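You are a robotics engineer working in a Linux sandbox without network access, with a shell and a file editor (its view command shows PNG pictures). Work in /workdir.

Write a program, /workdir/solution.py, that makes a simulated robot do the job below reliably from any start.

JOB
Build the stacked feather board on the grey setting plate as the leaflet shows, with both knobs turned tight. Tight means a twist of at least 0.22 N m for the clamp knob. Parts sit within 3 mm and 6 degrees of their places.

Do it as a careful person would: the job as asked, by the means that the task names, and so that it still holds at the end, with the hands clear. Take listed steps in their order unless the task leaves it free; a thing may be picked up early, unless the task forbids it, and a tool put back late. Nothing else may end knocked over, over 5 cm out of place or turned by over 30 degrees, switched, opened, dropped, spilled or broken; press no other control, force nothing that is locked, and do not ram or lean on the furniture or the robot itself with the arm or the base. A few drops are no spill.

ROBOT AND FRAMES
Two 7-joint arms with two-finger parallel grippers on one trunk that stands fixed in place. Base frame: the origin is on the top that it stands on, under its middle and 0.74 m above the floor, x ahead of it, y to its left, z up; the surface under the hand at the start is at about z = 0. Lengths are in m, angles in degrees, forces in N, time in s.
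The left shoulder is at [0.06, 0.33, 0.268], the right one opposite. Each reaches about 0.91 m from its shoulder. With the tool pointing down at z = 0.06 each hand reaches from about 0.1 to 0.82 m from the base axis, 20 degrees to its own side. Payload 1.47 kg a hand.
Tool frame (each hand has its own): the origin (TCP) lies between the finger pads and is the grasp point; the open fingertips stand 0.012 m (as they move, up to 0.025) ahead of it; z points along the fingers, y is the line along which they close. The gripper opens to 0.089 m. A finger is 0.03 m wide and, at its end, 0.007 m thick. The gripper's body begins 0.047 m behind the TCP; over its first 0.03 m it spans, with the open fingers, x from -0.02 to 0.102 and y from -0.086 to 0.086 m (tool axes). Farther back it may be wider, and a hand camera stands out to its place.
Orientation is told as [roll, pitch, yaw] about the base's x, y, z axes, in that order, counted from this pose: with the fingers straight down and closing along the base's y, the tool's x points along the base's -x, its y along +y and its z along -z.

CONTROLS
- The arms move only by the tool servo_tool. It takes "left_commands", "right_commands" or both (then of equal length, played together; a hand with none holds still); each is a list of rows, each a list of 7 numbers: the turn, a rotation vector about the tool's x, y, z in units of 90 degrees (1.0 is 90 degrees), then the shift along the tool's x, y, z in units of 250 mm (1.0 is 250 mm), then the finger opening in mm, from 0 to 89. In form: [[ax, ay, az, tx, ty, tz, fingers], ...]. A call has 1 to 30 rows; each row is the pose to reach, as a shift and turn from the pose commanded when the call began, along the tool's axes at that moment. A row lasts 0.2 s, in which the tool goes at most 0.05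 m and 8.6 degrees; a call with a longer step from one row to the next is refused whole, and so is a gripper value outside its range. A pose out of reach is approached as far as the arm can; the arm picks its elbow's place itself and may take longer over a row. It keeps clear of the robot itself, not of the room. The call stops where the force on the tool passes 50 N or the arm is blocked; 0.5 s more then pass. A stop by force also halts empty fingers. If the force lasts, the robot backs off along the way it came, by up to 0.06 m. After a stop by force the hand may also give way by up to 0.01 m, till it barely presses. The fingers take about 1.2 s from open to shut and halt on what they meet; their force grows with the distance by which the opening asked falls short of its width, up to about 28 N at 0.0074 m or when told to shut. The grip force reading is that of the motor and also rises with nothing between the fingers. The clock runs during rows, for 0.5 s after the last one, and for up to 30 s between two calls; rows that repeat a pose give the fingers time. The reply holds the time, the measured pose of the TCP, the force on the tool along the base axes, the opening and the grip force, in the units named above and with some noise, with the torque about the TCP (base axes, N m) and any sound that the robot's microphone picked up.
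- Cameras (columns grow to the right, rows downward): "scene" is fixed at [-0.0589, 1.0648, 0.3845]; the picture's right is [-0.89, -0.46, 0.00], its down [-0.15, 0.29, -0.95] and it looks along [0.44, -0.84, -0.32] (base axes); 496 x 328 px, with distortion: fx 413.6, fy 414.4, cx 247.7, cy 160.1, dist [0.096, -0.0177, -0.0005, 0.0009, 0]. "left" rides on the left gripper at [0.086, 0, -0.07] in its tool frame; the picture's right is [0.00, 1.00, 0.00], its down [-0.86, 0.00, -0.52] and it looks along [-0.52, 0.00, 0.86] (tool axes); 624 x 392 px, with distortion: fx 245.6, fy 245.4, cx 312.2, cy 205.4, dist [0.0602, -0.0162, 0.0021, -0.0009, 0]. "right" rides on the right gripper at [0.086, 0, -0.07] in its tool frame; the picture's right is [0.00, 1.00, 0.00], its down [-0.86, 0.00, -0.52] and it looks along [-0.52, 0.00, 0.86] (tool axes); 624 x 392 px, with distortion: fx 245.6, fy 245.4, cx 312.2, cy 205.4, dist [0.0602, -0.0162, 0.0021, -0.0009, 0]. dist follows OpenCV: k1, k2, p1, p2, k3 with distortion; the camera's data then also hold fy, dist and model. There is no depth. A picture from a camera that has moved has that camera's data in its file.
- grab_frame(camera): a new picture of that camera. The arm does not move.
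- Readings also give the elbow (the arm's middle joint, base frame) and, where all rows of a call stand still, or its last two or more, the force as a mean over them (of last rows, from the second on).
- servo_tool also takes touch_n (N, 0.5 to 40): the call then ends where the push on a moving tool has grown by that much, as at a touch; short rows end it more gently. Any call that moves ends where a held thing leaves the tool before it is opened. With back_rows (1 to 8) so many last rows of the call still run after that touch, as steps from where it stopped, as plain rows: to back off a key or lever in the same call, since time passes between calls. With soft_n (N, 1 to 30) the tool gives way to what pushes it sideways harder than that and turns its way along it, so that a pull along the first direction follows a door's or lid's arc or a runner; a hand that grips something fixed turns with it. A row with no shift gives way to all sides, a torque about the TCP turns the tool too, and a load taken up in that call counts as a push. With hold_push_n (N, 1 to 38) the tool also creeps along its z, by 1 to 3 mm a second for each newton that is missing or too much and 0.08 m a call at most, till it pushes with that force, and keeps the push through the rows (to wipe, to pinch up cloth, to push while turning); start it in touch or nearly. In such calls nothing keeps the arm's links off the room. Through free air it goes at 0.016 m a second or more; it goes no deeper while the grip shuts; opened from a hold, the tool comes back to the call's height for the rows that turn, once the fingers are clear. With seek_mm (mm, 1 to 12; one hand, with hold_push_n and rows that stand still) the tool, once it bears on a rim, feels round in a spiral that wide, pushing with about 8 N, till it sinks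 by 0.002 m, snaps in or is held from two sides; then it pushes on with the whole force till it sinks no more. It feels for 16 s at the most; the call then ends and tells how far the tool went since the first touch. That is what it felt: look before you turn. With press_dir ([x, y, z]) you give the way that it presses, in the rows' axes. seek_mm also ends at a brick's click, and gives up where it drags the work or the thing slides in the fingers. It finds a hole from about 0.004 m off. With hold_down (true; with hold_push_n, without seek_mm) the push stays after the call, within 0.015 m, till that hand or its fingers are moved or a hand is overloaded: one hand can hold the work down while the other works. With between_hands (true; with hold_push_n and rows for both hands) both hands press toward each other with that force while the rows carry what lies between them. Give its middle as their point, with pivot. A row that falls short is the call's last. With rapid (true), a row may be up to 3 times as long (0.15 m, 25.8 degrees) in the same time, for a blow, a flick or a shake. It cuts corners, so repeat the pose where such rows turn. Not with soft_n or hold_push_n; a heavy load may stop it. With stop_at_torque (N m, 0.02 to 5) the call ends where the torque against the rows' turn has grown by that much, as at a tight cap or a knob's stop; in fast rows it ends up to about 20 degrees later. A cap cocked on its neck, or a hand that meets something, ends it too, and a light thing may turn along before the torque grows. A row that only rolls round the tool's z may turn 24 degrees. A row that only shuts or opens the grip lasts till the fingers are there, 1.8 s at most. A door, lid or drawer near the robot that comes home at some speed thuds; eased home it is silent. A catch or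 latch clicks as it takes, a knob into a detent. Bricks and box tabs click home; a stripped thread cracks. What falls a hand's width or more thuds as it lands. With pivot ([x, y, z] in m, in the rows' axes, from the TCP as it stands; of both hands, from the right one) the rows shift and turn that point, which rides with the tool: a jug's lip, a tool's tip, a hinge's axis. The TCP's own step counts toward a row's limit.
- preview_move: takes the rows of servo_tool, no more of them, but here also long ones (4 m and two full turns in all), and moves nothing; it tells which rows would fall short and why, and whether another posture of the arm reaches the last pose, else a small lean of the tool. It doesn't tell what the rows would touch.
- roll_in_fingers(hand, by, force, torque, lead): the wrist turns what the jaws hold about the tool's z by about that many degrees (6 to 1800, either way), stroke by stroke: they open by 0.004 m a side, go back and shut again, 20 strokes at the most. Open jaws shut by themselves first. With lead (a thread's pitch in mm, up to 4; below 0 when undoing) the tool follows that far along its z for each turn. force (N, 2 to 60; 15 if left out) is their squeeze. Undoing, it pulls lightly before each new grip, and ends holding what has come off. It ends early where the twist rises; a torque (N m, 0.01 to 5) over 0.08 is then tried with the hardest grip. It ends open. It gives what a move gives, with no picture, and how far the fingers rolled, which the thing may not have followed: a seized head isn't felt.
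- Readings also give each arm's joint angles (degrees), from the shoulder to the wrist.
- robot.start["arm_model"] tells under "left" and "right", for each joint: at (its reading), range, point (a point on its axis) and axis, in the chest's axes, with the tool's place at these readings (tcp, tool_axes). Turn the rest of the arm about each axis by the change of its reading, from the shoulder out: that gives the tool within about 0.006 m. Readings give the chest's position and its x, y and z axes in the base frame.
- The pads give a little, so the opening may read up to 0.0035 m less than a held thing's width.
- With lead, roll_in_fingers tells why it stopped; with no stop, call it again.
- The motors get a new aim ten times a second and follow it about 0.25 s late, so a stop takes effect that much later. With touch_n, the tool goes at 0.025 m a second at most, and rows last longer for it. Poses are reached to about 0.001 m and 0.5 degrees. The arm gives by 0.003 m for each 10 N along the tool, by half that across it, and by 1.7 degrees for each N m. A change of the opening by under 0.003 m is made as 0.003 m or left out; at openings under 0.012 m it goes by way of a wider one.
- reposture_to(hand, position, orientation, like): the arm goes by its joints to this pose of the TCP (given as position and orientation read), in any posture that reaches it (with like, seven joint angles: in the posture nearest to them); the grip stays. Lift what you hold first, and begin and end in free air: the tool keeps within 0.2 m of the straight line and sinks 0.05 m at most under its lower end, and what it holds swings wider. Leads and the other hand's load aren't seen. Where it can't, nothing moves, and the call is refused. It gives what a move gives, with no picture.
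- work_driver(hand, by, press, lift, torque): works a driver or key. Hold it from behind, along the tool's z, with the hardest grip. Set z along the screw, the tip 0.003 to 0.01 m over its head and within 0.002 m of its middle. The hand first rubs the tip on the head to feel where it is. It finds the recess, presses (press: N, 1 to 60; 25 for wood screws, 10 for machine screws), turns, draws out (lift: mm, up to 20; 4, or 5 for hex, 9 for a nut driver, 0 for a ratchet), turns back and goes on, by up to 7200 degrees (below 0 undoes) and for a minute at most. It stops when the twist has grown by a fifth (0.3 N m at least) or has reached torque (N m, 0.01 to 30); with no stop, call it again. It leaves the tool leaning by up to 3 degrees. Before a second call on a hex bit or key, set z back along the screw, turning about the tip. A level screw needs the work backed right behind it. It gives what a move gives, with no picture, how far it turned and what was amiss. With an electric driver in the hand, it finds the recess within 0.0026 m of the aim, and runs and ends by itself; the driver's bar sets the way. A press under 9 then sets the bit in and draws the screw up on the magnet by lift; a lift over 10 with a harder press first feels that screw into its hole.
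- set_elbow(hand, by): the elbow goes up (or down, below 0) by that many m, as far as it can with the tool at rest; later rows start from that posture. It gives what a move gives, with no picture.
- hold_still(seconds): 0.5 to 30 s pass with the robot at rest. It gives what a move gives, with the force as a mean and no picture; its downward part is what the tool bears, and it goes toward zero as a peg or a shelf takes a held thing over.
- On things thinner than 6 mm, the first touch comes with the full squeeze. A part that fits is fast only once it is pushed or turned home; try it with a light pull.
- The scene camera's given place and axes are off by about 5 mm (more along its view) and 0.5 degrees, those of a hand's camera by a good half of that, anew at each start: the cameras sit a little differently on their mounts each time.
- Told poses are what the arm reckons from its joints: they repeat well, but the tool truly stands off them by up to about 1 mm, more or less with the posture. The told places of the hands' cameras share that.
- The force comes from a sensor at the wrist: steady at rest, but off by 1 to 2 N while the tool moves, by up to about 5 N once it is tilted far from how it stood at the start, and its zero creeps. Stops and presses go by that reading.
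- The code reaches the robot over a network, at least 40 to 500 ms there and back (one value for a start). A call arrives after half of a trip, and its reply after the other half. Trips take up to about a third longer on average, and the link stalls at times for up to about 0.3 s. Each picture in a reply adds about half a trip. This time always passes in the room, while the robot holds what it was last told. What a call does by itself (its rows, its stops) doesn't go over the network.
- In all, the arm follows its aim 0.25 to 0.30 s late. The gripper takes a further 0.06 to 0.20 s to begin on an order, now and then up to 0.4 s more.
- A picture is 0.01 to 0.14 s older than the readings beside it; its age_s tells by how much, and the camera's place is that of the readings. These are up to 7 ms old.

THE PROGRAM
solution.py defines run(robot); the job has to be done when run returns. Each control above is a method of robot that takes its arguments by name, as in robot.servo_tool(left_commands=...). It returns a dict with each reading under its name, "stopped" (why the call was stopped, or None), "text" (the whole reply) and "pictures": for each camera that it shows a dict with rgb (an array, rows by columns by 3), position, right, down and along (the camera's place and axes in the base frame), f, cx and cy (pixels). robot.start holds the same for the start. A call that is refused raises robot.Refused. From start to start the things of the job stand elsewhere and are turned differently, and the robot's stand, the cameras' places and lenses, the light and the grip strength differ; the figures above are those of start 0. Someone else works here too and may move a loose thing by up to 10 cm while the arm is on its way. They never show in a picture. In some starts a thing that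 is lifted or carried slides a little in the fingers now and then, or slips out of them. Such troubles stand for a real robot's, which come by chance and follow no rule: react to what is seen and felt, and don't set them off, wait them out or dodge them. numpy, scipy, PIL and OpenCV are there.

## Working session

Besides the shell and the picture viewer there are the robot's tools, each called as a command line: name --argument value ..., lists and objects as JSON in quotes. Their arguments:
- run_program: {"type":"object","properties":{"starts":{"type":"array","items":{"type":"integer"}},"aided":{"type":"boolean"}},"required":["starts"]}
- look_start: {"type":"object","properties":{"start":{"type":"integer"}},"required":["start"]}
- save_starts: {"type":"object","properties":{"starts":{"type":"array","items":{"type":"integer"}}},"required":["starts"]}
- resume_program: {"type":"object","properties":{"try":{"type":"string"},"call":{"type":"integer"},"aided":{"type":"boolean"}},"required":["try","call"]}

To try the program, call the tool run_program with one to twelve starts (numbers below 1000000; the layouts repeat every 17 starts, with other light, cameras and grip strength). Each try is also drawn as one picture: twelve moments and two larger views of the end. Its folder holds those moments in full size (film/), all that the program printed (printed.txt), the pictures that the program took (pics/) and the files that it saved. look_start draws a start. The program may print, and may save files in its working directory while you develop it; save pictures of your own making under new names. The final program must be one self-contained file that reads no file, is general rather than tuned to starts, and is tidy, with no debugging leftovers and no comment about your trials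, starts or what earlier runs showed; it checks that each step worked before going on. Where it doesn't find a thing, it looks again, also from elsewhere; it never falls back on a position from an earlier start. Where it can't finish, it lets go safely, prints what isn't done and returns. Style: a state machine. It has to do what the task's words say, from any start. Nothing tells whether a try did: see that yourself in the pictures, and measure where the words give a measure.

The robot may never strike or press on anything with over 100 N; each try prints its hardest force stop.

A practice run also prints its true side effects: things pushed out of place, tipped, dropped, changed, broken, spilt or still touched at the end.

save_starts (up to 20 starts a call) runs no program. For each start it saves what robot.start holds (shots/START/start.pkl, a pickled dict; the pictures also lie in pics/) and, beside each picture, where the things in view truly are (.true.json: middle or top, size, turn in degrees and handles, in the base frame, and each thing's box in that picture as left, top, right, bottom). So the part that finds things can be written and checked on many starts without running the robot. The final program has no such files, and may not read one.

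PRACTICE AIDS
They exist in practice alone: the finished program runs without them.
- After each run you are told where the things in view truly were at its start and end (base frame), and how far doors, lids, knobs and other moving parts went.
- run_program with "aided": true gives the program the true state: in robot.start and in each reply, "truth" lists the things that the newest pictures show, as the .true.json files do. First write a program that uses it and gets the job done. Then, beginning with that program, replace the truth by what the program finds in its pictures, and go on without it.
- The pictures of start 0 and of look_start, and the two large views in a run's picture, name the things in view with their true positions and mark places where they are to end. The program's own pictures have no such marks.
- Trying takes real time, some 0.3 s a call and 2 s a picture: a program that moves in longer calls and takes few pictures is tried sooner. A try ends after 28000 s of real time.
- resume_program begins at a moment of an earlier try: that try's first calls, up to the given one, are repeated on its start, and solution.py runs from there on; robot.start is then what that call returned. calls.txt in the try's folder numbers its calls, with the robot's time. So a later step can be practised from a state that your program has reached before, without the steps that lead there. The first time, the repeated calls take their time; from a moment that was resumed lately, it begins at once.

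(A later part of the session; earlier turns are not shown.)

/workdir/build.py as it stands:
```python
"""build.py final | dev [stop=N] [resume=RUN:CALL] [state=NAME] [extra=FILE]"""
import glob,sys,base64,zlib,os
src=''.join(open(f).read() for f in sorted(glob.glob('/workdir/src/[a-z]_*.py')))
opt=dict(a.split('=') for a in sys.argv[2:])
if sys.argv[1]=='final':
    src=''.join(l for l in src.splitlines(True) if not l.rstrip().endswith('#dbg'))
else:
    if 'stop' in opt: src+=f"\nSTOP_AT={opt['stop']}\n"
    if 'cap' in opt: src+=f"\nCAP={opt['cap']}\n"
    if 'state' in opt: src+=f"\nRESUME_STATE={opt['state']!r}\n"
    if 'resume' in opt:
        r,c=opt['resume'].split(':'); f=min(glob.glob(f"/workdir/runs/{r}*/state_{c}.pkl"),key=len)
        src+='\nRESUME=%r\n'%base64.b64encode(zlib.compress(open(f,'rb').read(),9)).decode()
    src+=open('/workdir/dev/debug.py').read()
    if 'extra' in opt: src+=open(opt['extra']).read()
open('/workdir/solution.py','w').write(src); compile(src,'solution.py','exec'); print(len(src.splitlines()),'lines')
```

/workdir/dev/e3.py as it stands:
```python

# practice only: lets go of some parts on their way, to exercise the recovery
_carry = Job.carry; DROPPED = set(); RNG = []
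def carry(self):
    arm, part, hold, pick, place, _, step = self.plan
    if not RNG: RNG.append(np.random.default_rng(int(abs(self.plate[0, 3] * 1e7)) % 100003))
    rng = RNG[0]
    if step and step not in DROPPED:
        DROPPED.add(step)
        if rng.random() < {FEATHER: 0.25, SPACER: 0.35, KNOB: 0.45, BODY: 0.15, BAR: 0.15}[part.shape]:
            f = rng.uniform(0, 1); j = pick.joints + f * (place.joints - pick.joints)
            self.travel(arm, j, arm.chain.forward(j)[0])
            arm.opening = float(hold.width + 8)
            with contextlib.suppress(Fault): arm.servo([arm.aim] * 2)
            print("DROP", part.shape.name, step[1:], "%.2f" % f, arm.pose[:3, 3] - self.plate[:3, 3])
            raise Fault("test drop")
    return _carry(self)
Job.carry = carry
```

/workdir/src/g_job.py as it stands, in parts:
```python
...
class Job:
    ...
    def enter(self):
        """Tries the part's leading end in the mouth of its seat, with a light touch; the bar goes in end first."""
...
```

run_program --starts '[2,8,13,29,27,28,31,32,33,34,35,37]' --aided true

```text
start 2: the program ran to its end; ended at 1577 s after 837 calls; force stops 0; side effects: none; picture: runs/035_start2/film.png
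truly, at the start (base frame, m): mitre bar middle [0.437, 0.291, 0.045], turned -98.0 degrees; feather board body middle [0.14, 0.506, 0.01], turned -137.0 degrees; feather middle [0.499, 0.304, 0.008], turned -15.0 degrees; feather middle [0.213, 0.204, 0.008], turned -1.0 degrees; feather middle [0.356, 0.139, 0.008], turned -177.0 degrees; feather middle [0.559, -0.009, 0.008], turned -59.0 degrees; feather middle [0.203, -0.09, 0.008], turned -37.0 degrees; feather board body middle [0.386, 0.674, 0.01], turned -87.0 degrees; feather middle [0.527, -0.076, 0.008], turned -96.0 degrees; feather middle [0.368, 0.221, 0.008], turned 95.0 degrees; feather middle [0.489, 0.132, 0.008], turned -62.0 degrees; feather middle [0.422, 0.06, 0.008], turned -43.0 degrees; spacer middle [0.333, 0.002, 0.014], turned 90.0 degrees; spacer middle [0.589, 0.12, 0.014], turned -65.0 degrees; clamp knob middle [0.279, 0.111, 0.013], turned 18.0 degrees; clamp knob middle [0.432, -0.023, 0.013], turned -87.0 degrees
truly, at the end (base frame, m): mitre bar middle [0.35, 0.369, 0.053], turned -90.0 degrees; feather board body middle [0.343, 0.37, 0.074], turned -91.0 degrees; feather middle [0.289, 0.337, 0.029], turned -91.0 degrees; feather middle [0.29, 0.371, 0.076], turned -92.0 degrees; feather middle [0.289, 0.433, 0.029], turned -91.0 degrees; feather middle [0.29, 0.369, 0.029], turned -91.0 degrees; feather middle [0.291, 0.434, 0.076], turned -92.0 degrees; feather board body middle [0.343, 0.369, 0.028], turned -90.0 degrees; feather middle [0.29, 0.402, 0.076], turned -92.0 degrees; feather middle [0.289, 0.307, 0.076], turned -92.0 degrees; feather middle [0.289, 0.338, 0.076], turned -91.0 degrees; feather middle [0.289, 0.401, 0.029], turned -91.0 degrees; feather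 middle [0.29, 0.305, 0.029], turned -91.0 degrees; spacer middle [0.351, 0.447, 0.051], turned 148.0 degrees; spacer middle [0.35, 0.292, 0.051], turned -35.0 degrees; clamp knob middle [0.351, 0.292, 0.096], turned 24.0 degrees

start 8: the program ran to its end; ended at 1535 s after 919 calls; force stops 0; side effects: none; picture: runs/035_start8/film.png
truly, at the start (base frame, m): mitre bar middle [0.451, -0.015, 0.045], turned -79.0 degrees; feather middle [0.238, -0.186, 0.008], turned -128.0 degrees; feather middle [0.141, 0.03, 0.008], turned 175.0 degrees; feather middle [0.351, -0.328, 0.008], turned -86.0 degrees; feather middle [0.461, -0.216, 0.008], turned -34.0 degrees; feather board body middle [0.377, 0.203, 0.01], turned -41.0 degrees; feather middle [0.518, -0.335, 0.008], turned -42.0 degrees; feather middle [0.279, -0.268, 0.008], turned 102.0 degrees; feather middle [0.189, -0.429, 0.008], turned 126.0 degrees; feather middle [0.3, -0.398, 0.008], turned -175.0 degrees; spacer middle [0.454, -0.482, 0.014], turned -156.0 degrees; spacer middle [0.512, 0.041, 0.014], turned 81.0 degrees; clamp knob middle [0.425, -0.291, 0.013], turned -14.0 degrees; clamp knob middle [0.191, -0.337, 0.013], turned -14.0 degrees; feather board leaflet middle [0.644, -0.03, 0.133], turned -90.0 degrees; handle knob middle [0.33, -0.673, 0.076], turned -90.0 degrees
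truly, at the end (base frame, m): mitre bar middle [0.35, -0.03, 0.053], turned -90.0 degrees; feather board body middle [0.343, -0.03, 0.074], turned -90.0 degrees; feather middle [0.29, -0.062, 0.076], turned -90.0 degrees; feather middle [0.289, 0.002, 0.029], turned -91.0 degrees; feather middle [0.289, -0.03, 0.029], turned -91.0 degrees; feather middle [0.29, 0.001, 0.076], turned -89.0 degrees; feather middle [0.289, 0.034, 0.029], turned -90.0 degrees; feather board body middle [0.343, -0.03, 0.028], turned -90.0 degrees; feather middle [0.289, -0.062, 0.029], turned -91.0 degrees; feather middle [0.29, -0.031, 0.076], turned -89.0 degrees; feather middle [0.289, -0.094, 0.029], turned -91.0 degrees; feather middle [0.29, -0.094, 0.076], turned -90.0 degrees; feather middle [0.289, 0.034, 0.076], turned -90.0 degrees; spacer middle [0.35, -0.108, 0.051], turned -128.0 degrees; spacer middle [0.35, 0.048, 0.051], turned 111.0 degrees; clamp knob middle [0.351, 0.048, 0.096], turned 1.0 degrees

start 13: the program ran to its end; ended at 1380 s after 660 calls; force stops 0; side effects: none; picture: runs/035_start13/film.png
truly, at the start (base frame, m): mitre bar middle [0.423, 0.236, 0.045], turned -102.0 degrees; feather board body middle [0.125, 0.485, 0.01], turned 10.0 degrees; feather middle [0.108, 0.152, 0.008], turned -64.0 degrees; feather middle [0.175, -0.22, 0.008], turned 75.0 degrees; feather middle [0.171, -0.02, 0.008], turned -107.0 degrees; feather middle [0.355, 0.058, 0.008], turned 122.0 degrees; feather middle [0.437, -0.247, 0.008], turned -105.0 degrees; feather board body middle [0.378, 0.497, 0.01], turned 178.0 degrees; feather middle [0.13, 0.051, 0.008], turned -42.0 degrees; feather middle [0.19, 0.213, 0.008], turned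 -125.0 degrees; feather middle [0.26, -0.034, 0.008], turned -4.0 degrees; feather middle [0.373, -0.149, 0.008], turned -115.0 degrees; feather middle [0.259, -0.218, 0.008], turned 57.0 degrees; spacer middle [0.428, 0.089, 0.014], turned -159.0 degrees; spacer middle [0.326, -0.005, 0.014], turned -128.0 degrees; clamp knob middle [0.338, -0.083, 0.013], turned -85.0 degrees
truly, at the end (base frame, m): mitre bar middle [0.3, 0.221, 0.053], turned -90.0 degrees; feather board body middle [0.293, 0.221, 0.074], turned -90.0 degrees; feather middle [0.24, 0.189, 0.076], turned -91.0 degrees; feather middle [0.24, 0.157, 0.076], turned -91.0 degrees; feather middle [0.239, 0.284, 0.029], turned -90.0 degrees; feather middle [0.24, 0.221, 0.076], turned -91.0 degrees; feather middle [0.24, 0.188, 0.029], turned -90.0 degrees; feather board body middle [0.293, 0.221, 0.028], turned -90.0 degrees; feather middle [0.239, 0.22, 0.029], turned -90.0 degrees; feather middle [0.24, 0.285, 0.076], turned -91.0 degrees; feather middle [0.24, 0.156, 0.029], turned -90.0 degrees; feather middle [0.239, 0.252, 0.029], turned -90.0 degrees; feather middle [0.24, 0.253, 0.076], turned -91.0 degrees; spacer middle [0.3, 0.143, 0.051], turned -129.0 degrees; clamp knob middle [0.3, 0.298, 0.096], turned -81.0 degrees; clamp knob middle [0.299, 0.143, 0.096], turned 172.0 degrees

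start 29: the program ran to its end; ended at 1298 s after 665 calls; force stops 0; side effects: none; picture: runs/035_start29/film.png
truly, at the start (base frame, m): mitre bar middle [0.392, 0.235, 0.045], turned -87.0 degrees; feather board body middle [0.213, 0.482, 0.01], turned -124.0 degrees; feather middle [0.074, 0.071, 0.008], turned 48.0 degrees; feather middle [0.376, -0.024, 0.008], turned 151.0 degrees; feather middle [0.125, -0.1, 0.008], turned -119.0 degrees; feather middle [0.23, -0.07, 0.008], turned 122.0 degrees; feather middle [0.179, -0.223, 0.008], turned 104.0 degrees; feather board body middle [0.401, 0.504, 0.01], turned -102.0 degrees; feather middle [0.403, -0.132, 0.008], turned 57.0 degrees; feather middle [0.269, 0.053, 0.008], turned 138.0 degrees; feather middle [0.607, -0.052, 0.008], turned 103.0 degrees; feather middle [0.479, -0.063, 0.008], turned -153.0 degrees; feather middle [0.307, -0.14, 0.008], turned -139.0 degrees; spacer middle [0.178, 0.237, 0.014], turned -163.0 degrees; spacer middle [0.364, 0.045, 0.014], turned 46.0 degrees; clamp knob middle [0.455, 0.208, 0.013], turned -155.0 degrees
truly, at the end (base frame, m): feather board body middle [0.293, 0.22, 0.074], turned -90.0 degrees; feather middle [0.239, 0.251, 0.076], turned -90.0 degrees; feather middle [0.239, 0.283, 0.076], turned -90.0 degrees; feather middle [0.24, 0.252, 0.029], turned -91.0 degrees; feather middle [0.24, 0.156, 0.029], turned -91.0 degrees; feather middle [0.239, 0.156, 0.076], turned -90.0 degrees; feather board body middle [0.293, 0.22, 0.028], turned -90.0 degrees; feather middle [0.24, 0.188, 0.029], turned -91.0 degrees; feather middle [0.24, 0.219, 0.076], turned -90.0 degrees; feather middle [0.24, 0.187, 0.076], turned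 -90.0 degrees; feather middle [0.239, 0.22, 0.029], turned -91.0 degrees; feather middle [0.24, 0.284, 0.029], turned -91.0 degrees; spacer middle [0.3, 0.142, 0.051], turned -100.0 degrees; clamp knob middle [0.299, 0.298, 0.096], turned -154.0 degrees; clamp knob middle [0.3, 0.142, 0.096], turned -50.0 degrees; handle knob middle [0.28, -0.619, 0.076], turned -90.0 degrees

start 27: the program ran to its end; ended at 1486 s after 834 calls; force stops 0; side effects: none; picture: runs/035_start27/film.png
truly, at the start (base frame, m): mitre bar middle [0.447, 0.592, 0.045], turned -88.0 degrees; feather board body middle [0.154, 0.808, 0.01], turned -102.0 degrees; feather middle [0.372, 0.345, 0.008], turned -22.0 degrees; feather middle [0.147, 0.598, 0.008], turned -100.0 degrees; feather middle [0.44, 0.289, 0.008], turned -116.0 degrees; feather middle [0.305, 0.222, 0.008], turned -23.0 degrees; feather middle [0.164, 0.483, 0.008], turned -155.0 degrees; feather board body middle [0.39, 0.837, 0.01], turned -105.0 degrees; feather middle [0.142, 0.267, 0.008], turned 178.0 degrees; feather middle [0.441, 0.113, 0.008], turned -109.0 degrees; feather middle [0.536, 0.175, 0.008], turned 78.0 degrees; feather middle [0.35, 0.095, 0.008], turned 175.0 degrees; feather middle [0.254, 0.355, 0.008], turned -103.0 degrees; spacer middle [0.222, 0.508, 0.014], turned 93.0 degrees; spacer middle [0.492, 0.643, 0.014], turned 178.0 degrees; clamp knob middle [0.483, 0.415, 0.013], turned 88.0 degrees
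truly, at the end (base frame, m): mitre bar middle [0.35, 0.57, 0.053], turned 90.0 degrees; feather board body middle [0.343, 0.57, 0.028], turned -90.0 degrees; feather middle [0.289, 0.538, 0.029], turned -91.0 degrees; feather middle [0.289, 0.57, 0.029], turned -91.0 degrees; feather middle [0.289, 0.506, 0.029], turned -91.0 degrees; feather middle [0.289, 0.506, 0.076], turned -91.0 degrees; feather board body middle [0.343, 0.57, 0.074], turned -90.0 degrees; feather middle [0.289, 0.537, 0.076], turned -90.0 degrees; feather middle [0.289, 0.634, 0.076], turned -91.0 degrees; feather middle [0.289, 0.602, 0.076], turned -91.0 degrees; feather middle [0.289, 0.634, 0.029], turned -91.0 degrees; feather middle [0.289, 0.57, 0.076], turned -91.0 degrees; spacer middle [0.35, 0.648, 0.051], turned 83.0 degrees; clamp knob middle [0.35, 0.649, 0.096], turned 98.0 degrees; clamp knob middle [0.351, 0.493, 0.096], turned 21.0 degrees; leg middle [0.332, -0.436, 0.022], turned -87.0 degrees

start 28: the program ran to its end; ended at 1117 s after 686 calls; force stops 0; side effects: none; picture: runs/035_start28/film.png
truly, at the start (base frame, m): mitre bar middle [0.456, 0.042, 0.045], turned -100.0 degrees; feather board body middle [0.261, 0.302, 0.01], turned 170.0 degrees; feather middle [0.115, 0.007, 0.008], turned 128.0 degrees; feather middle [0.392, -0.193, 0.008], turned -89.0 degrees; feather middle [0.226, 0.1, 0.008], turned -15.0 degrees; feather middle [0.359, -0.075, 0.008], turned 80.0 degrees; feather middle [0.346, -0.304, 0.008], turned -64.0 degrees; feather board body middle [0.514, 0.393, 0.01], turned -152.0 degrees; feather middle [0.209, -0.263, 0.008], turned 74.0 degrees; feather middle [0.275, -0.178, 0.008], turned 15.0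 degrees; feather middle [0.569, -0.354, 0.008], turned -176.0 degrees; feather middle [0.505, -0.279, 0.008], turned -145.0 degrees; feather middle [0.241, -0.398, 0.008], turned -99.0 degrees; spacer middle [0.102, -0.228, 0.014], turned -19.0 degrees; spacer middle [0.22, -0.027, 0.014], turned 91.0 degrees; clamp knob middle [0.346, -0.374, 0.013], turned -52.0 degrees
truly, at the end (base frame, m): mitre bar middle [0.35, 0.07, 0.053], turned -90.0 degrees; feather board body middle [0.343, 0.071, 0.028], turned -90.0 degrees; feather middle [0.289, 0.039, 0.076], turned -91.0 degrees; feather middle [0.289, 0.071, 0.029], turned -91.0 degrees; feather middle [0.289, 0.039, 0.029], turned -91.0 degrees; feather middle [0.29, 0.103, 0.076], turned -92.0 degrees; feather middle [0.289, 0.007, 0.029], turned -91.0 degrees; feather board body middle [0.343, 0.071, 0.074], turned -90.0 degrees; feather middle [0.289, 0.071, 0.076], turned -91.0 degrees; feather middle [0.289, 0.135, 0.076], turned -92.0 degrees; feather middle [0.289, 0.103, 0.029], turned -91.0 degrees; feather middle [0.289, 0.135, 0.029], turned -91.0 degrees; feather middle [0.288, 0.007, 0.076], turned -91.0 degrees; spacer middle [0.35, -0.007, 0.051], turned 72.0 degrees; spacer middle [0.35, 0.148, 0.051], turned 89.0 degrees; clamp knob middle [0.351, 0.148, 0.096], turned -10.0 degrees

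start 31: the program ran to its end; ended at 1112 s after 662 calls; force stops 0; side effects: none; picture: runs/035_start31/film.png
truly, at the start (base frame, m): mitre bar middle [0.436, 0.295, 0.045], turned -93.0 degrees; feather board body middle [0.198, 0.519, 0.01], turned -65.0 degrees; feather middle [0.246, -0.092, 0.008], turned 5.0 degrees; feather middle [0.175, 0.228, 0.008], turned 9.0 degrees; feather middle [0.282, 0.03, 0.008], turned 170.0 degrees; feather middle [0.164, -0.161, 0.008], turned 179.0 degrees; feather middle [0.47, -0.003, 0.008], turned -69.0 degrees; feather board body middle [0.453, 0.563, 0.01], turned -87.0 degrees; feather middle [0.119, 0.07, 0.008], turned -138.0 degrees; feather middle [0.492, 0.116, 0.008], turned 84.0 degrees; feather middle [0.404, 0.003, 0.008], turned -12.0 degrees; feather middle [0.353, 0.079, 0.008], turned -161.0 degrees; spacer middle [0.369, -0.184, 0.014], turned 57.0 degrees; spacer middle [0.572, -0.073, 0.014], turned -154.0 degrees; clamp knob middle [0.492, 0.348, 0.013], turned 173.0 degrees; clamp knob middle [0.436, -0.195, 0.013], turned -24.0 degrees
truly, at the end (base frame, m): mitre bar middle [0.35, 0.27, 0.053], turned 90.0 degrees; feather board body middle [0.344, 0.27, 0.074], turned -90.0 degrees; feather middle [0.289, 0.206, 0.029], turned -91.0 degrees; feather middle [0.29, 0.271, 0.076], turned -91.0 degrees; feather middle [0.291, 0.302, 0.076], turned -91.0 degrees; feather middle [0.29, 0.207, 0.076], turned -91.0 degrees; feather middle [0.29, 0.303, 0.029], turned -91.0 degrees; feather board body middle [0.343, 0.27, 0.028], turned -90.0 degrees; feather middle [0.29, 0.239, 0.076], turned -91.0 degrees; feather middle [0.29, 0.271, 0.029], turned -91.0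 degrees; feather middle [0.291, 0.334, 0.076], turned -91.0 degrees; feather middle [0.29, 0.238, 0.029], turned -91.0 degrees; feather middle [0.289, 0.335, 0.029], turned -91.0 degrees; spacer middle [0.35, 0.348, 0.051], turned 114.0 degrees; spacer middle [0.35, 0.192, 0.051], turned -154.0 degrees; clamp knob middle [0.35, 0.349, 0.096], turned 132.0 degrees

start 32: the program ran to its end; ended at 1191 s after 609 calls; force stops 0; side effects: none; picture: runs/035_start32/film.png
truly, at the start (base frame, m): mitre bar middle [0.442, 0.211, 0.045], turned -96.0 degrees; feather board body middle [0.236, 0.507, 0.01], turned -146.0 degrees; feather middle [0.272, 0.043, 0.008], turned 16.0 degrees; feather middle [0.395, -0.238, 0.008], turned 22.0 degrees; feather middle [0.278, -0.063, 0.008], turned 143.0 degrees; feather middle [0.486, 0.032, 0.008], turned 102.0 degrees; feather middle [0.24, -0.166, 0.008], turned -116.0 degrees; feather board body middle [0.45, 0.438, 0.01], turned -104.0 degrees; feather middle [0.446, -0.15, 0.008], turned -54.0 degrees; feather middle [0.349, 0.008, 0.008], turned 117.0 degrees; feather middle [0.198, 0.191, 0.008], turned 142.0 degrees; feather middle [0.601, -0.072, 0.008], turned 116.0 degrees; feather middle [0.245, -0.265, 0.008], turned 25.0 degrees; spacer middle [0.499, 0.097, 0.014], turned 68.0 degrees; spacer middle [0.181, 0.292, 0.014], turned 149.0 degrees; clamp knob middle [0.455, -0.054, 0.013], turned -52.0 degrees
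truly, at the end (base frame, m): mitre bar middle [0.35, 0.22, 0.053], turned -90.0 degrees; feather board body middle [0.342, 0.219, 0.074], turned -90.0 degrees; feather middle [0.29, 0.219, 0.029], turned -91.0 degrees; feather middle [0.289, 0.187, 0.029], turned -91.0 degrees; feather middle [0.288, 0.188, 0.076], turned -91.0 degrees; feather middle [0.289, 0.155, 0.029], turned -91.0 degrees; feather middle [0.29, 0.283, 0.029], turned -91.0 degrees; feather board body middle [0.343, 0.219, 0.028], turned -90.0 degrees; feather middle [0.29, 0.251, 0.029], turned -90.0 degrees; feather middle [0.289, 0.251, 0.076], turned -91.0 degrees; feather middle [0.289, 0.284, 0.076], turned -91.0 degrees; feather middle [0.289, 0.219, 0.076], turned -91.0 degrees; feather middle [0.288, 0.156, 0.076], turned -91.0 degrees; spacer middle [0.35, 0.297, 0.051], turned 97.0 degrees; spacer middle [0.35, 0.141, 0.051], turned 119.0 degrees; clamp knob middle [0.351, 0.297, 0.096], turned -46.0 degrees

start 33: the program ran to its end; ended at 1080 s after 655 calls; force stops 0; side effects: none; picture: runs/035_start33/film.png
truly, at the start (base frame, m): mitre bar middle [0.453, 0.276, 0.045], turned -89.0 degrees; feather board body middle [0.147, 0.568, 0.01], turned -99.0 degrees; feather middle [0.296, 0.089, 0.008], turned 148.0 degrees; feather middle [0.211, -0.185, 0.008], turned -131.0 degrees; feather middle [0.45, 0.051, 0.008], turned 134.0 degrees; feather middle [0.408, -0.052, 0.008], turned 55.0 degrees; feather board body middle [0.335, 0.535, 0.01], turned 59.0 degrees; feather middle [0.5, 0.338, 0.008], turned 178.0 degrees; feather middle [0.217, 0.038, 0.008], turned -162.0 degrees; feather middle [0.21, 0.233, 0.008], turned 96.0 degrees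; feather middle [0.511, -0.041, 0.008], turned 3.0 degrees; feather middle [0.099, -0.019, 0.008], turned -71.0 degrees; spacer middle [0.391, -0.223, 0.014], turned -133.0 degrees; spacer middle [0.303, -0.08, 0.014], turned 7.0 degrees; clamp knob middle [0.331, 0.017, 0.013], turned 111.0 degrees; clamp knob middle [0.408, 0.13, 0.013], turned 103.0 degrees
truly, at the end (base frame, m): mitre bar middle [0.35, 0.27, 0.053], turned 90.0 degrees; feather board body middle [0.343, 0.27, 0.028], turned -89.0 degrees; feather middle [0.29, 0.269, 0.029], turned -90.0 degrees; feather middle [0.29, 0.238, 0.076], turned -91.0 degrees; feather middle [0.29, 0.205, 0.029], turned -90.0 degrees; feather middle [0.29, 0.237, 0.029], turned -90.0 degrees; feather middle [0.289, 0.301, 0.029], turned -90.0 degrees; feather board body middle [0.343, 0.27, 0.074], turned -90.0 degrees; feather middle [0.289, 0.302, 0.076], turned -90.0 degrees; feather middle [0.29, 0.334, 0.076], turned -91.0 degrees; feather middle [0.29, 0.206, 0.076], turned -90.0 degrees; feather middle [0.289, 0.334, 0.029], turned -90.0 degrees; feather middle [0.29, 0.27, 0.076], turned -90.0 degrees; spacer middle [0.35, 0.348, 0.051], turned -67.0 degrees; spacer middle [0.351, 0.192, 0.051], turned 38.0 degrees; clamp knob middle [0.35, 0.349, 0.096], turned 135.0 degrees

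start 34: the program ran to its end; ended at 1049 s after 662 calls; force stops 0; side effects: none; picture: runs/035_start34/film.png
truly, at the start (base frame, m): mitre bar middle [0.441, 0.225, 0.045], turned -91.0 degrees; feather board body middle [0.232, 0.51, 0.01], turned -99.0 degrees; feather middle [0.392, -0.022, 0.008], turned 152.0 degrees; feather middle [0.503, 0.154, 0.008], turned -108.0 degrees; feather middle [0.339, 0.053, 0.008], turned -179.0 degrees; feather middle [0.137, -0.213, 0.008], turned 116.0 degrees; feather middle [0.188, 0.163, 0.008], turned -107.0 degrees; feather board body middle [0.433, 0.463, 0.01], turned 103.0 degrees; feather middle [0.417, 0.066, 0.008], turned -73.0 degrees; feather middle [0.187, 0.038, 0.008], turned 179.0 degrees; feather middle [0.27, -0.007, 0.008], turned 37.0 degrees; feather middle [0.498, -0.103, 0.008], turned 166.0 degrees; spacer middle [0.224, 0.242, 0.014], turned -171.0 degrees; spacer middle [0.488, 0.291, 0.014], turned -143.0 degrees; clamp knob middle [0.324, -0.211, 0.013], turned 79.0 degrees; clamp knob middle [0.614, -0.189, 0.013], turned 53.0 degrees
truly, at the end (base frame, m): mitre bar middle [0.35, 0.22, 0.053], turned -90.0 degrees; feather board body middle [0.343, 0.22, 0.074], turned -91.0 degrees; feather middle [0.289, 0.252, 0.076], turned -91.0 degrees; feather middle [0.29, 0.284, 0.029], turned -91.0 degrees; feather middle [0.289, 0.155, 0.029], turned -91.0 degrees; feather middle [0.289, 0.157, 0.076], turned -91.0 degrees; feather middle [0.289, 0.252, 0.029], turned -91.0 degrees; feather board body middle [0.343, 0.219, 0.028], turned -90.0 degrees; feather middle [0.289, 0.188, 0.076], turned -91.0 degrees; feather middle [0.29, 0.22, 0.029], turned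 -91.0 degrees; feather middle [0.29, 0.22, 0.076], turned -91.0 degrees; feather middle [0.29, 0.284, 0.076], turned -91.0 degrees; feather middle [0.29, 0.188, 0.029], turned -91.0 degrees; spacer middle [0.35, 0.298, 0.051], turned -143.0 degrees; spacer middle [0.35, 0.141, 0.051], turned -138.0 degrees; clamp knob middle [0.35, 0.299, 0.096], turned 93.0 degrees

start 35: the program ran to its end; ended at 1114 s after 659 calls; force stops 0; side effects: none; picture: runs/035_start35/film.png
truly, at the start (base frame, m): mitre bar middle [0.463, 0.31, 0.045], turned -85.0 degrees; feather board body middle [0.219, 0.496, 0.01], turned 37.0 degrees; feather middle [0.522, -0.13, 0.008], turned 85.0 degrees; feather middle [0.211, 0.354, 0.008], turned -71.0 degrees; feather middle [0.343, 0.042, 0.008], turned 68.0 degrees; feather middle [0.473, -0.05, 0.008], turned 174.0 degrees; feather board body middle [0.415, 0.524, 0.01], turned -99.0 degrees; feather middle [0.317, -0.138, 0.008], turned 16.0 degrees; feather middle [0.482, 0.14, 0.008], turned 166.0 degrees; feather middle [0.207, 0.106, 0.008], turned -24.0 degrees; feather middle [0.619, 0.044, 0.008], turned 129.0 degrees; feather middle [0.389, -0.078, 0.008], turned -178.0 degrees; spacer middle [0.446, 0.014, 0.014], turned 41.0 degrees; spacer middle [0.417, 0.078, 0.014], turned 53.0 degrees; clamp knob middle [0.161, 0.233, 0.013], turned -126.0 degrees; clamp knob middle [0.633, -0.033, 0.013], turned -12.0 degrees
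truly, at the end (base frame, m): mitre bar middle [0.35, 0.271, 0.053], turned -90.0 degrees; feather board body middle [0.343, 0.27, 0.074], turned -90.0 degrees; feather middle [0.289, 0.27, 0.076], turned -91.0 degrees; feather middle [0.29, 0.206, 0.029], turned -91.0 degrees; feather middle [0.289, 0.302, 0.076], turned -91.0 degrees; feather middle [0.29, 0.27, 0.029], turned -91.0 degrees; feather middle [0.289, 0.334, 0.029], turned -90.0 degrees; feather board body middle [0.343, 0.27, 0.028], turned -90.0 degrees; feather middle [0.289, 0.334, 0.076], turned -91.0 degrees; feather middle [0.289, 0.238, 0.076], turned -91.0 degrees; feather middle [0.29, 0.238, 0.029], turned -90.0 degrees; feather middle [0.289, 0.206, 0.076], turned -91.0 degrees; feather middle [0.29, 0.302, 0.029], turned -91.0 degrees; spacer middle [0.35, 0.193, 0.051], turned 40.0 degrees; spacer middle [0.35, 0.348, 0.051], turned 83.0 degrees; clamp knob middle [0.349, 0.192, 0.096], turned -122.0 degrees

start 37: the program ran to its end; ended at 1168 s after 624 calls; force stops 0; side effects: none; picture: runs/035_start37/film.png
truly, at the start (base frame, m): mitre bar middle [0.448, 0.202, 0.045], turned -93.0 degrees; feather board body middle [0.229, 0.396, 0.01], turned 20.0 degrees; feather middle [0.507, 0.173, 0.008], turned 152.0 degrees; feather middle [0.255, -0.304, 0.008], turned 135.0 degrees; feather middle [0.259, -0.105, 0.008], turned -162.0 degrees; feather middle [0.614, -0.114, 0.008], turned -49.0 degrees; feather board body middle [0.418, 0.431, 0.01], turned -92.0 degrees; feather middle [0.51, -0.255, 0.008], turned 16.0 degrees; feather middle [0.342, -0.031, 0.008], turned 31.0 degrees; feather middle [0.169, 0.234, 0.008], turned -84.0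 degrees; feather middle [0.22, -0.006, 0.008], turned 143.0 degrees; feather middle [0.44, 0.043, 0.008], turned 104.0 degrees; spacer middle [0.5, 0.005, 0.014], turned 172.0 degrees; spacer middle [0.635, -0.05, 0.014], turned 173.0 degrees; clamp knob middle [0.429, -0.203, 0.013], turned 131.0 degrees; clamp knob middle [0.487, -0.055, 0.013], turned 165.0 degrees
truly, at the end (base frame, m): mitre bar middle [0.35, 0.17, 0.053], turned -90.0 degrees; feather board body middle [0.343, 0.17, 0.074], turned -91.0 degrees; feather middle [0.29, 0.202, 0.076], turned -90.0 degrees; feather middle [0.29, 0.234, 0.029], turned -91.0 degrees; feather middle [0.289, 0.138, 0.076], turned -92.0 degrees; feather middle [0.289, 0.202, 0.029], turned -91.0 degrees; feather middle [0.289, 0.17, 0.029], turned -91.0 degrees; feather board body middle [0.343, 0.17, 0.028], turned -90.0 degrees; feather middle [0.289, 0.106, 0.029], turned -91.0 degrees; feather middle [0.289, 0.138, 0.029], turned -91.0 degrees; feather middle [0.289, 0.106, 0.076], turned -91.0 degrees; feather middle [0.291, 0.234, 0.076], turned -91.0 degrees; feather middle [0.29, 0.17, 0.076], turned -91.0 degrees; spacer middle [0.35, 0.248, 0.051], turned 172.0 degrees; spacer middle [0.35, 0.092, 0.051], turned -67.0 degrees; clamp knob middle [0.349, 0.092, 0.096], turned 134.0 degrees
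```

```bash
cd /workdir; ./fl 035; ls runs/035_start2; cat runs/035_start2/printed.txt | head
```

```text
== 035_start13
  1x approach: the right arm could not bring the feather to its place
  1x The feather board is built.
== 035_start2
  1x take: the left hand was stopped (the held thing left the tool
  1x carry: the left arm was stopped (the held thing left the tool
  1x line_up: the feather has slid in the fingers
  1x The feather board is built.
== 035_start27
  2x take: the left hand was stopped (the held thing left the tool
  2x carry: the left arm was stopped (the held thing left the tool
  1x take: the feather has been moved
  1x take: the feather is not between the fingers
  2x take: the feather is out of reach this way
  1x The feather board is built.
== 035_start28
  1x line_up: the body has slid in the fingers
  1x The feather board is built.
== 035_start29
  2x approach: the right arm could not bring the feather to its place
  1x The feather board is built.
== 035_start31
  1x take: the feather has been moved
  1x The feather board is built.
== 035_start32
  1x The feather board is built.
== 035_start33
  1x approach: the left arm has no clear route
  1x The feather board is built.
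== 035_start34
  1x approach: the right arm has no clear route
  1x approach: the spacer is not where it was
  1x The feather board is built.
== 035_start35
  1x The feather board is built.
== 035_start37
  1x The feather board is built.
== 035_start8
  1x carry: the right arm was stopped (the held thing left the tool
  3x take: the fingers met something beside the body
  2x take: the left hand was stopped (the held thing left the tool
  1x line_up: the feather does not go in
  1x The feather board is built.
cal_left.pkl
calls.txt
film
film.png
log.txt
pics
printed.txt
solution.py
state_111.pkl
state_121.pkl
state_134.pkl
state_148.pkl
state_161.pkl
state_175.pkl
state_188.pkl
state_198.pkl
state_209.pkl
state_222.pkl
state_232.pkl
state_25.pkl
state_253.pkl
state_266.pkl
state_275.pkl
state_295.pkl
state_308.pkl
state_317.pkl
state_332.pkl
state_343.pkl
state_369.pkl
state_38.pkl
state_381.pkl
state_385.pkl
state_398.pkl
state_402.pkl
state_415.pkl
state_432.pkl
state_445.pkl
state_463.pkl
state_476.pkl
state_496.pkl
state_509.pkl
state_511.pkl
state_52.pkl
state_521.pkl
state_534.pkl
state_543.pkl
state_563.pkl
state_576.pkl
state_585.pkl
state_605.pkl
state_618.pkl
state_632.pkl
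state_65.pkl
state_652.pkl
state_665.pkl
state_675.pkl
state_688.pkl
state_694.pkl
state_749.pkl
state_75.pkl
state_762.pkl
state_769.pkl
state_774.pkl
state_831.pkl
state_88.pkl
state_98.pkl
survey.pkl
views.pkl
```

```bash
cd /workdir; ./lg 035_start8 "^   (close|check|base|held|enter|stroke|axis|knob z|0\.)" | sed -n 1,110p | cut -c1-150
```

```text
== /workdir/runs/035_start8
calibrated left 7 [86.55 0.29 -70.12] [336.05 -29.84] -89.94 0.99
calibrated right 7 [82.37 -0.21 -70.58] [335.07 -30.03] -90.02 0.98
{'mitre bar': 1, 'body': 2, 'feather': 10, 'spacer': 2, 'knob': 2}
[choose call 36 t 66]
 (0, 0) mitre bar [452. -15.] right [41. 12. 0. 112. 0. 56. -60.] gap 11 lean 0 0 
 gap 18.9 19 True [0.12 0.23 0.1 ]
 level False [-0.1 -0.9 -0.1]
[choose call 64 t 120]
 (0, 0) body [382. 209.] right [60. 27. 0. 90. -0. 63. -79.] gap 41 lean 0 0 
 gap 32.8 33 True [-0.02 0.06 0.21]
carry: the right arm was stopped (stopped (right hand): the held thing left the tool; the commanded pose is now the measured one)
[recover call 77 t 136]
[choose call 81 t 139]
 fallen [0.21, 0.24, 0.36]
 fallen [0.55, 0.53, 0.53, 0.61]
 lies [372.81 38.65 62.59] [0.05 0.78 0.63] []
[choose call 94 t 168]
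 None fallen body [381. 38.] left [46. -7. 0. 133. 0. 54. -59.] gap 14 lean 0 0 
take: the fingers met something beside the body
[recover call 106 t 190]
[choose call 109 t 192]
 fallen [0.29, 0.29, 0.58]
 fallen [0.6, 0.71, 0.68, 0.63]
 lies [379.44 34.32 56.08] [0.01 0.73 -0.68] [([0.376, 0.037, 0.065], 48)]
[choose call 122 t 219]
 None fallen body [373. 35.] right [52. 4. 0. 122. 0. 54. 142.] gap 12 lean 0 0 
take: the fingers met something beside the body
[recover call 134 t 240]
[choose call 137 t 241]
 fallen [0.57, 0.56, 0.56, 0.54, 0.54]
 fallen [0.64, 0.64, 0.64, 0.48, 0.49]
 lies [436.87 24.04 20.66] [0.01 0.17 0.98] [([0.431, 0.022, 0.022], 12)]
[choose call 150 t 271]
 None fallen body [440. 25.] left [42. 3. 0. 124. 0. 54. 132.] gap 3 lean 0 0 
 gap 34.8 33 False [0.3 0.56 1.08]
 set down [-0.09 -0.52 0.71] False gap 34.5
[choose call 170 t 306]
 fallen []
[choose call 177 t 321]
 (0, 0) body [445. 159.] left [28. -8. 0. 136. 0. 52. 148.] gap 29 lean 0 0 
 gap 32.8 33 True [-0.08 -0.46 -0.39]
take: the left hand was stopped (stopped in row 6 (left hand): the held thing left the tool; the commanded pose is now the measured one)
[recover call 189 t 336]
[choose call 193 t 339]
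 (0, 0) body [435. 157.] left [29. -10. 0. 137. 0. 52. -27.] gap 24 lean 0 0 
 gap 32.8 33 True [0.31 -0.27 -0.49]
take: the left hand was stopped (stopped in row 8 (left hand): the held thing left the tool; the commanded pose is now the measured one)
[recover call 205 t 355]
[choose call 209 t 358]
 fallen [0.66, 0.55, 0.55]
 fallen [0.55, 0.49, 0.48, 0.48]
 lies [417.37 135.72 14.48] [-0. -0. -1.] [([0.415, 0.132, 0.021], 12)]
[choose call 222 t 386]
 None fallen body [419. 136.] right [54. 20. 0. 101. -0. 59. 114.] gap 8 lean 0 0 
take: the fingers met something beside the body
[recover call 233 t 406]
[choose call 236 t 408]
 fallen [0.64, 0.52, 0.53, 0.64]
 fallen [0.7, 0.48, 0.6, 0.48, 0.48]
 lies [417.76 135.93 21.67] [0.01 0.17 0.98] [([0.415, 0.132, 0.021], 12)]
[choose call 249 t 435]
 None fallen body [420. 138.] right [54. 20. 0. 101. -0. 59. -66.] gap 15 lean 0 0 
 gap 34.5 33 False [-0.22 0.35 0.54]
 set down [0.32 -0.16 3.14] True gap 34.1
[choose call 266 t 463]
 fallen []
[choose call 275 t 480]
 (0, 0) body [399. 158.] left [22. -16. 0. 143. 0. 52. 22.] gap 41 lean 0 0 
 gap 32.8 33 True [-0.19 0.37 0.11]
[choose call 307 t 530]
 (0, -56.0) feather [243. -200.] left [71. 15. 0. 107. 0. 57. 4.] gap 19 lean 0 0 
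 gap 8.1 7.8 True [0.19 0.32 -0.16]
 lowered [0.25 -1.24 1.9 ] [0.4 -0.8 0.7] True
 lowered [0.87 -0.51 2.3 ] [0.2 -0.6 1. ] True
line_up: the feather does not go in
[recover call 355 t 593]
 set down [-0.31 0.12 2.64] True gap 8.1
[choose call 365 t 610]
 (0, -56.0) feather [473. -211.] left [55. 47. -0. 58. 0. 75. 81.] gap 27 lean 0 0 
 gap 8.1 7.8 True [0.27 -0.11 -0.16]
[choose call 387 t 642]
 squared left 22.0 [0.13 -0.62 0.35]
[choose call 398 t 660]
 (0, -24.0) feather [200. -10.] left [65. -19. 0. 146. 0. 53. -50.] gap 27 lean 0 0 
 gap 8.1 7.8 True [0.15 -0.42 0.24]
[choose call 425 t 700]
 (0, 8.0) feather [133. 18.] left [73. -30. -0. 154. -0. 55. -50.] gap 35 lean 0 0 
 gap 8.1 7.8 True [-0.21 0.11 -0.16]
[choose call 447 t 730]
 (0, 40.0) feather [162. -137.] left [79. 10. 0. 115. 0. 55. 157.] gap 15 lean 0 0 
 gap 8.1 7.8 True [-0.03 -0.53 -0.06]
[choose call 473 t 767]
 (0, 72.0) feather [267. -264.] left [69. 38. 0. 74. 0. 69. -128.] gap 30 lean 0 0 
 gap 8.1 7.8 True [0.42 0.17 0.24]
[choose call 495 t 801]
 squared left 22.0 [0.13 -0.67 0.13]
[choose call 504 t 816]
 (0, -78.0) spacer [513. 41.] left [33. 16. 0. 107. 0. 58. -27.] gap 9 lean 0 0 
 gap 27.6 28 True [-0.21 -0.37 0.13]
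.0]
the left tool went since the first touch: [-0.0008, 0.0011, -0.0603]
chest position: [-0.0, 0.0001, 0.2678]
chest axes: [[1.0, 0.0, 0.0], [0.0, 1.0, 0.0], [0.0, 0.0, 1.0]]
stopped in row 2 (left hand): it sank and bears again, or is held from two sides; the commanded pose is now the measured one
[choose call 531 t 858]
 (0, 78.0) spacer [455. -483.] right [-21. -5. 0. 132. 0. 52. -21.] gap 29 lean 0 0 
 gap 26.0 28 True [-0.26 0.36 0.03]
[choose call 557 t 896]
 (1, 0) body [194. 187.] right [103. 20. -35. 106. 13. 59. 161.] gap 40 lean 0 0 
```

```bash
cd /workdir; awk '/choose call 275/,/choose call 398/' runs/035_start8/log.txt | sed 's/  */ /g' | cut -c1-150; grep -c "enter" runs/035_*/log.txt; grep -c "enter.*True" runs/035_*/log.txt; grep -c "lowered" runs/035_*/log.txt
```

```text
[choose call 275 t 480]
 (0, 0) body [399. 158.] left [ 22. -16. 0. 143. 0. 52. 22.] gap 41 lean 0 0 
 close [0.23 0.77] -0.0 0.84 0.81
 gap 32.8 33 True [-0.19 0.37 0.11]
 base [-0.27 0.76 0.02] 0.1 0.23 0.66 held [0.44 0.48] 0.67 0.67
 enter (0, 0) [ 0.85 -0.27 0.01] [-0.4 -0.1 0.1] True
 base [-0.09 0.8 0.3 ] 0.1 0.23 0.64 held [ 0.02 -0.29] 0.67 0.87
 enter (0.9, 0) [ 0.07 0.3 -4.74] [0.2 0.1 0.3] False
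 check body [ 0.56 -0.74] 0.2 0.86 0.94
[choose call 307 t 530]
 (0, -56.0) feather [ 243. -200.] left [ 71. 15. 0. 107. 0. 57. 4.] gap 19 lean 0 0 
 close [ 0.34 -0.49] 0.6 1.00 0.86
 gap 8.1 7.8 True [ 0.19 0.32 -0.16]
 base [0.43 0.54 0.13] 0.1 0.47 0.86 held [1.65 0.57] 0.83 0.85
 enter (0, 0) [-0.03 0.22 0.75] [-0.1 0.1 -0.4] True
 base [-1.18 -0.47 0.05] 0.2 0.48 0.87 held [-0.03 0.03] 0.83 0.83
 enter (0, 0) [ 0.07 -0.48 2.35] [-0.5 -0.4 0.8] True
 base [-1.13 -0.14 0.16] 0.2 0.47 0.85 held [ 0.04 -0.03] 0.83 0.85
 enter (0.7, 0) [ 0.51 -0.39 -3.44] [ 0.1 -0.4 -0.1] False
 lowered [ 0.25 -1.24 1.9 ] [ 0.4 -0.8 0.7] True
 base [-1.29 -1.39 0.23] 0.3 0.48 0.84 held [0.05 0.03] 0.83 0.83
 enter (-0.7, 0) [-0.15 -0.35 1.96] [-0.6 0. 0.6] True
 base [-1.44 -1.4 -0.08] 0.3 0.47 0.84 held [-0.17 -0.04] 0.83 0.87
 enter (0, 0.7) [ 0.16 -0.42 -4.72] [ 0.4 -0.6 0. ] False
 lowered [ 0.87 -0.51 2.3 ] [ 0.2 -0.6 1. ] True
 base [-1.9 -1.86 0.35] 0.0 0.48 0.84 held [0.22 0.03] 0.83 0.85
 enter (0, -0.7) [0.26 0.2 2.18] [-0.2 -0.2 0.8] True
line_up: the feather does not go in
[recover call 355 t 593]
 set down [-0.31 0.12 2.64] True gap 8.1
[choose call 365 t 610]
 (0, -56.0) feather [ 473. -211.] left [55. 47. -0. 58. 0. 75. 81.] gap 27 lean 0 0 
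 close [ 0.04 -0.8 ] -0.2 1.00 0.99
 gap 8.1 7.8 True [ 0.27 -0.11 -0.16]
 base [-1.76 -1.82 0.24] 0.1 0.50 0.84 held [-0.03 0.32] 0.78 0.80
 enter (0, 0) [-0. -0.3 -4.26] [ 0.3 -0.1 0.4] False
 check body [-1.11 -3.17] 0.1 0.57 1.00 check feather [0.23 0.57] 0.2 0.68 0.99
[choose call 387 t 642]
 squared left 22.0 [ 0.13 -0.62 0.35]
 check body [-1.43 -0.5 ] 0.3 0.80 0.99
[choose call 398 t 660]
runs/035_start13/log.txt:21
runs/035_start2/log.txt:18
runs/035_start27/log.txt:17
runs/035_start28/log.txt:19
runs/035_start29/log.txt:21
runs/035_start31/log.txt:17
runs/035_start32/log.txt:19
runs/035_start33/log.txt:17
runs/035_start34/log.txt:19
runs/035_start35/log.txt:20
runs/035_start37/log.txt:17
runs/035_start8/log.txt:26
runs/035_start13/log.txt:4
runs/035_start2/log.txt:1
runs/035_start27/log.txt:0
runs/035_start28/log.txt:2
runs/035_start29/log.txt:4
runs/035_start31/log.txt:0
runs/035_start32/log.txt:2
runs/035_start33/log.txt:0
runs/035_start34/log.txt:2
runs/035_start35/log.txt:3
runs/035_start37/log.txt:0
runs/035_start8/log.txt:8
runs/035_start13/log.txt:1
runs/035_start2/log.txt:0
runs/035_start27/log.txt:0
runs/035_start28/log.txt:0
runs/035_start29/log.txt:0
runs/035_start31/log.txt:0
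runs/035_start32/log.txt:0
runs/035_start33/log.txt:0
runs/035_start34/log.txt:1
runs/035_start35/log.txt:0
runs/035_start37/log.txt:0
runs/035_start8/log.txt:2
```

```bash
cd /workdir; sed -i 's/{FEATHER: 0.25, SPACER: 0.35, KNOB: 0.45, BODY: 0.15, BAR: 0.15}/{FEATHER: 0.12, SPACER: 0.4, KNOB: 0.45, BODY: 0.3, BAR: 0.4}/' dev/e3.py; python build.py dev cap=1400 extra=dev/e3.py; cp -r src /tmp/src_035
```

```text
2039 lines
```

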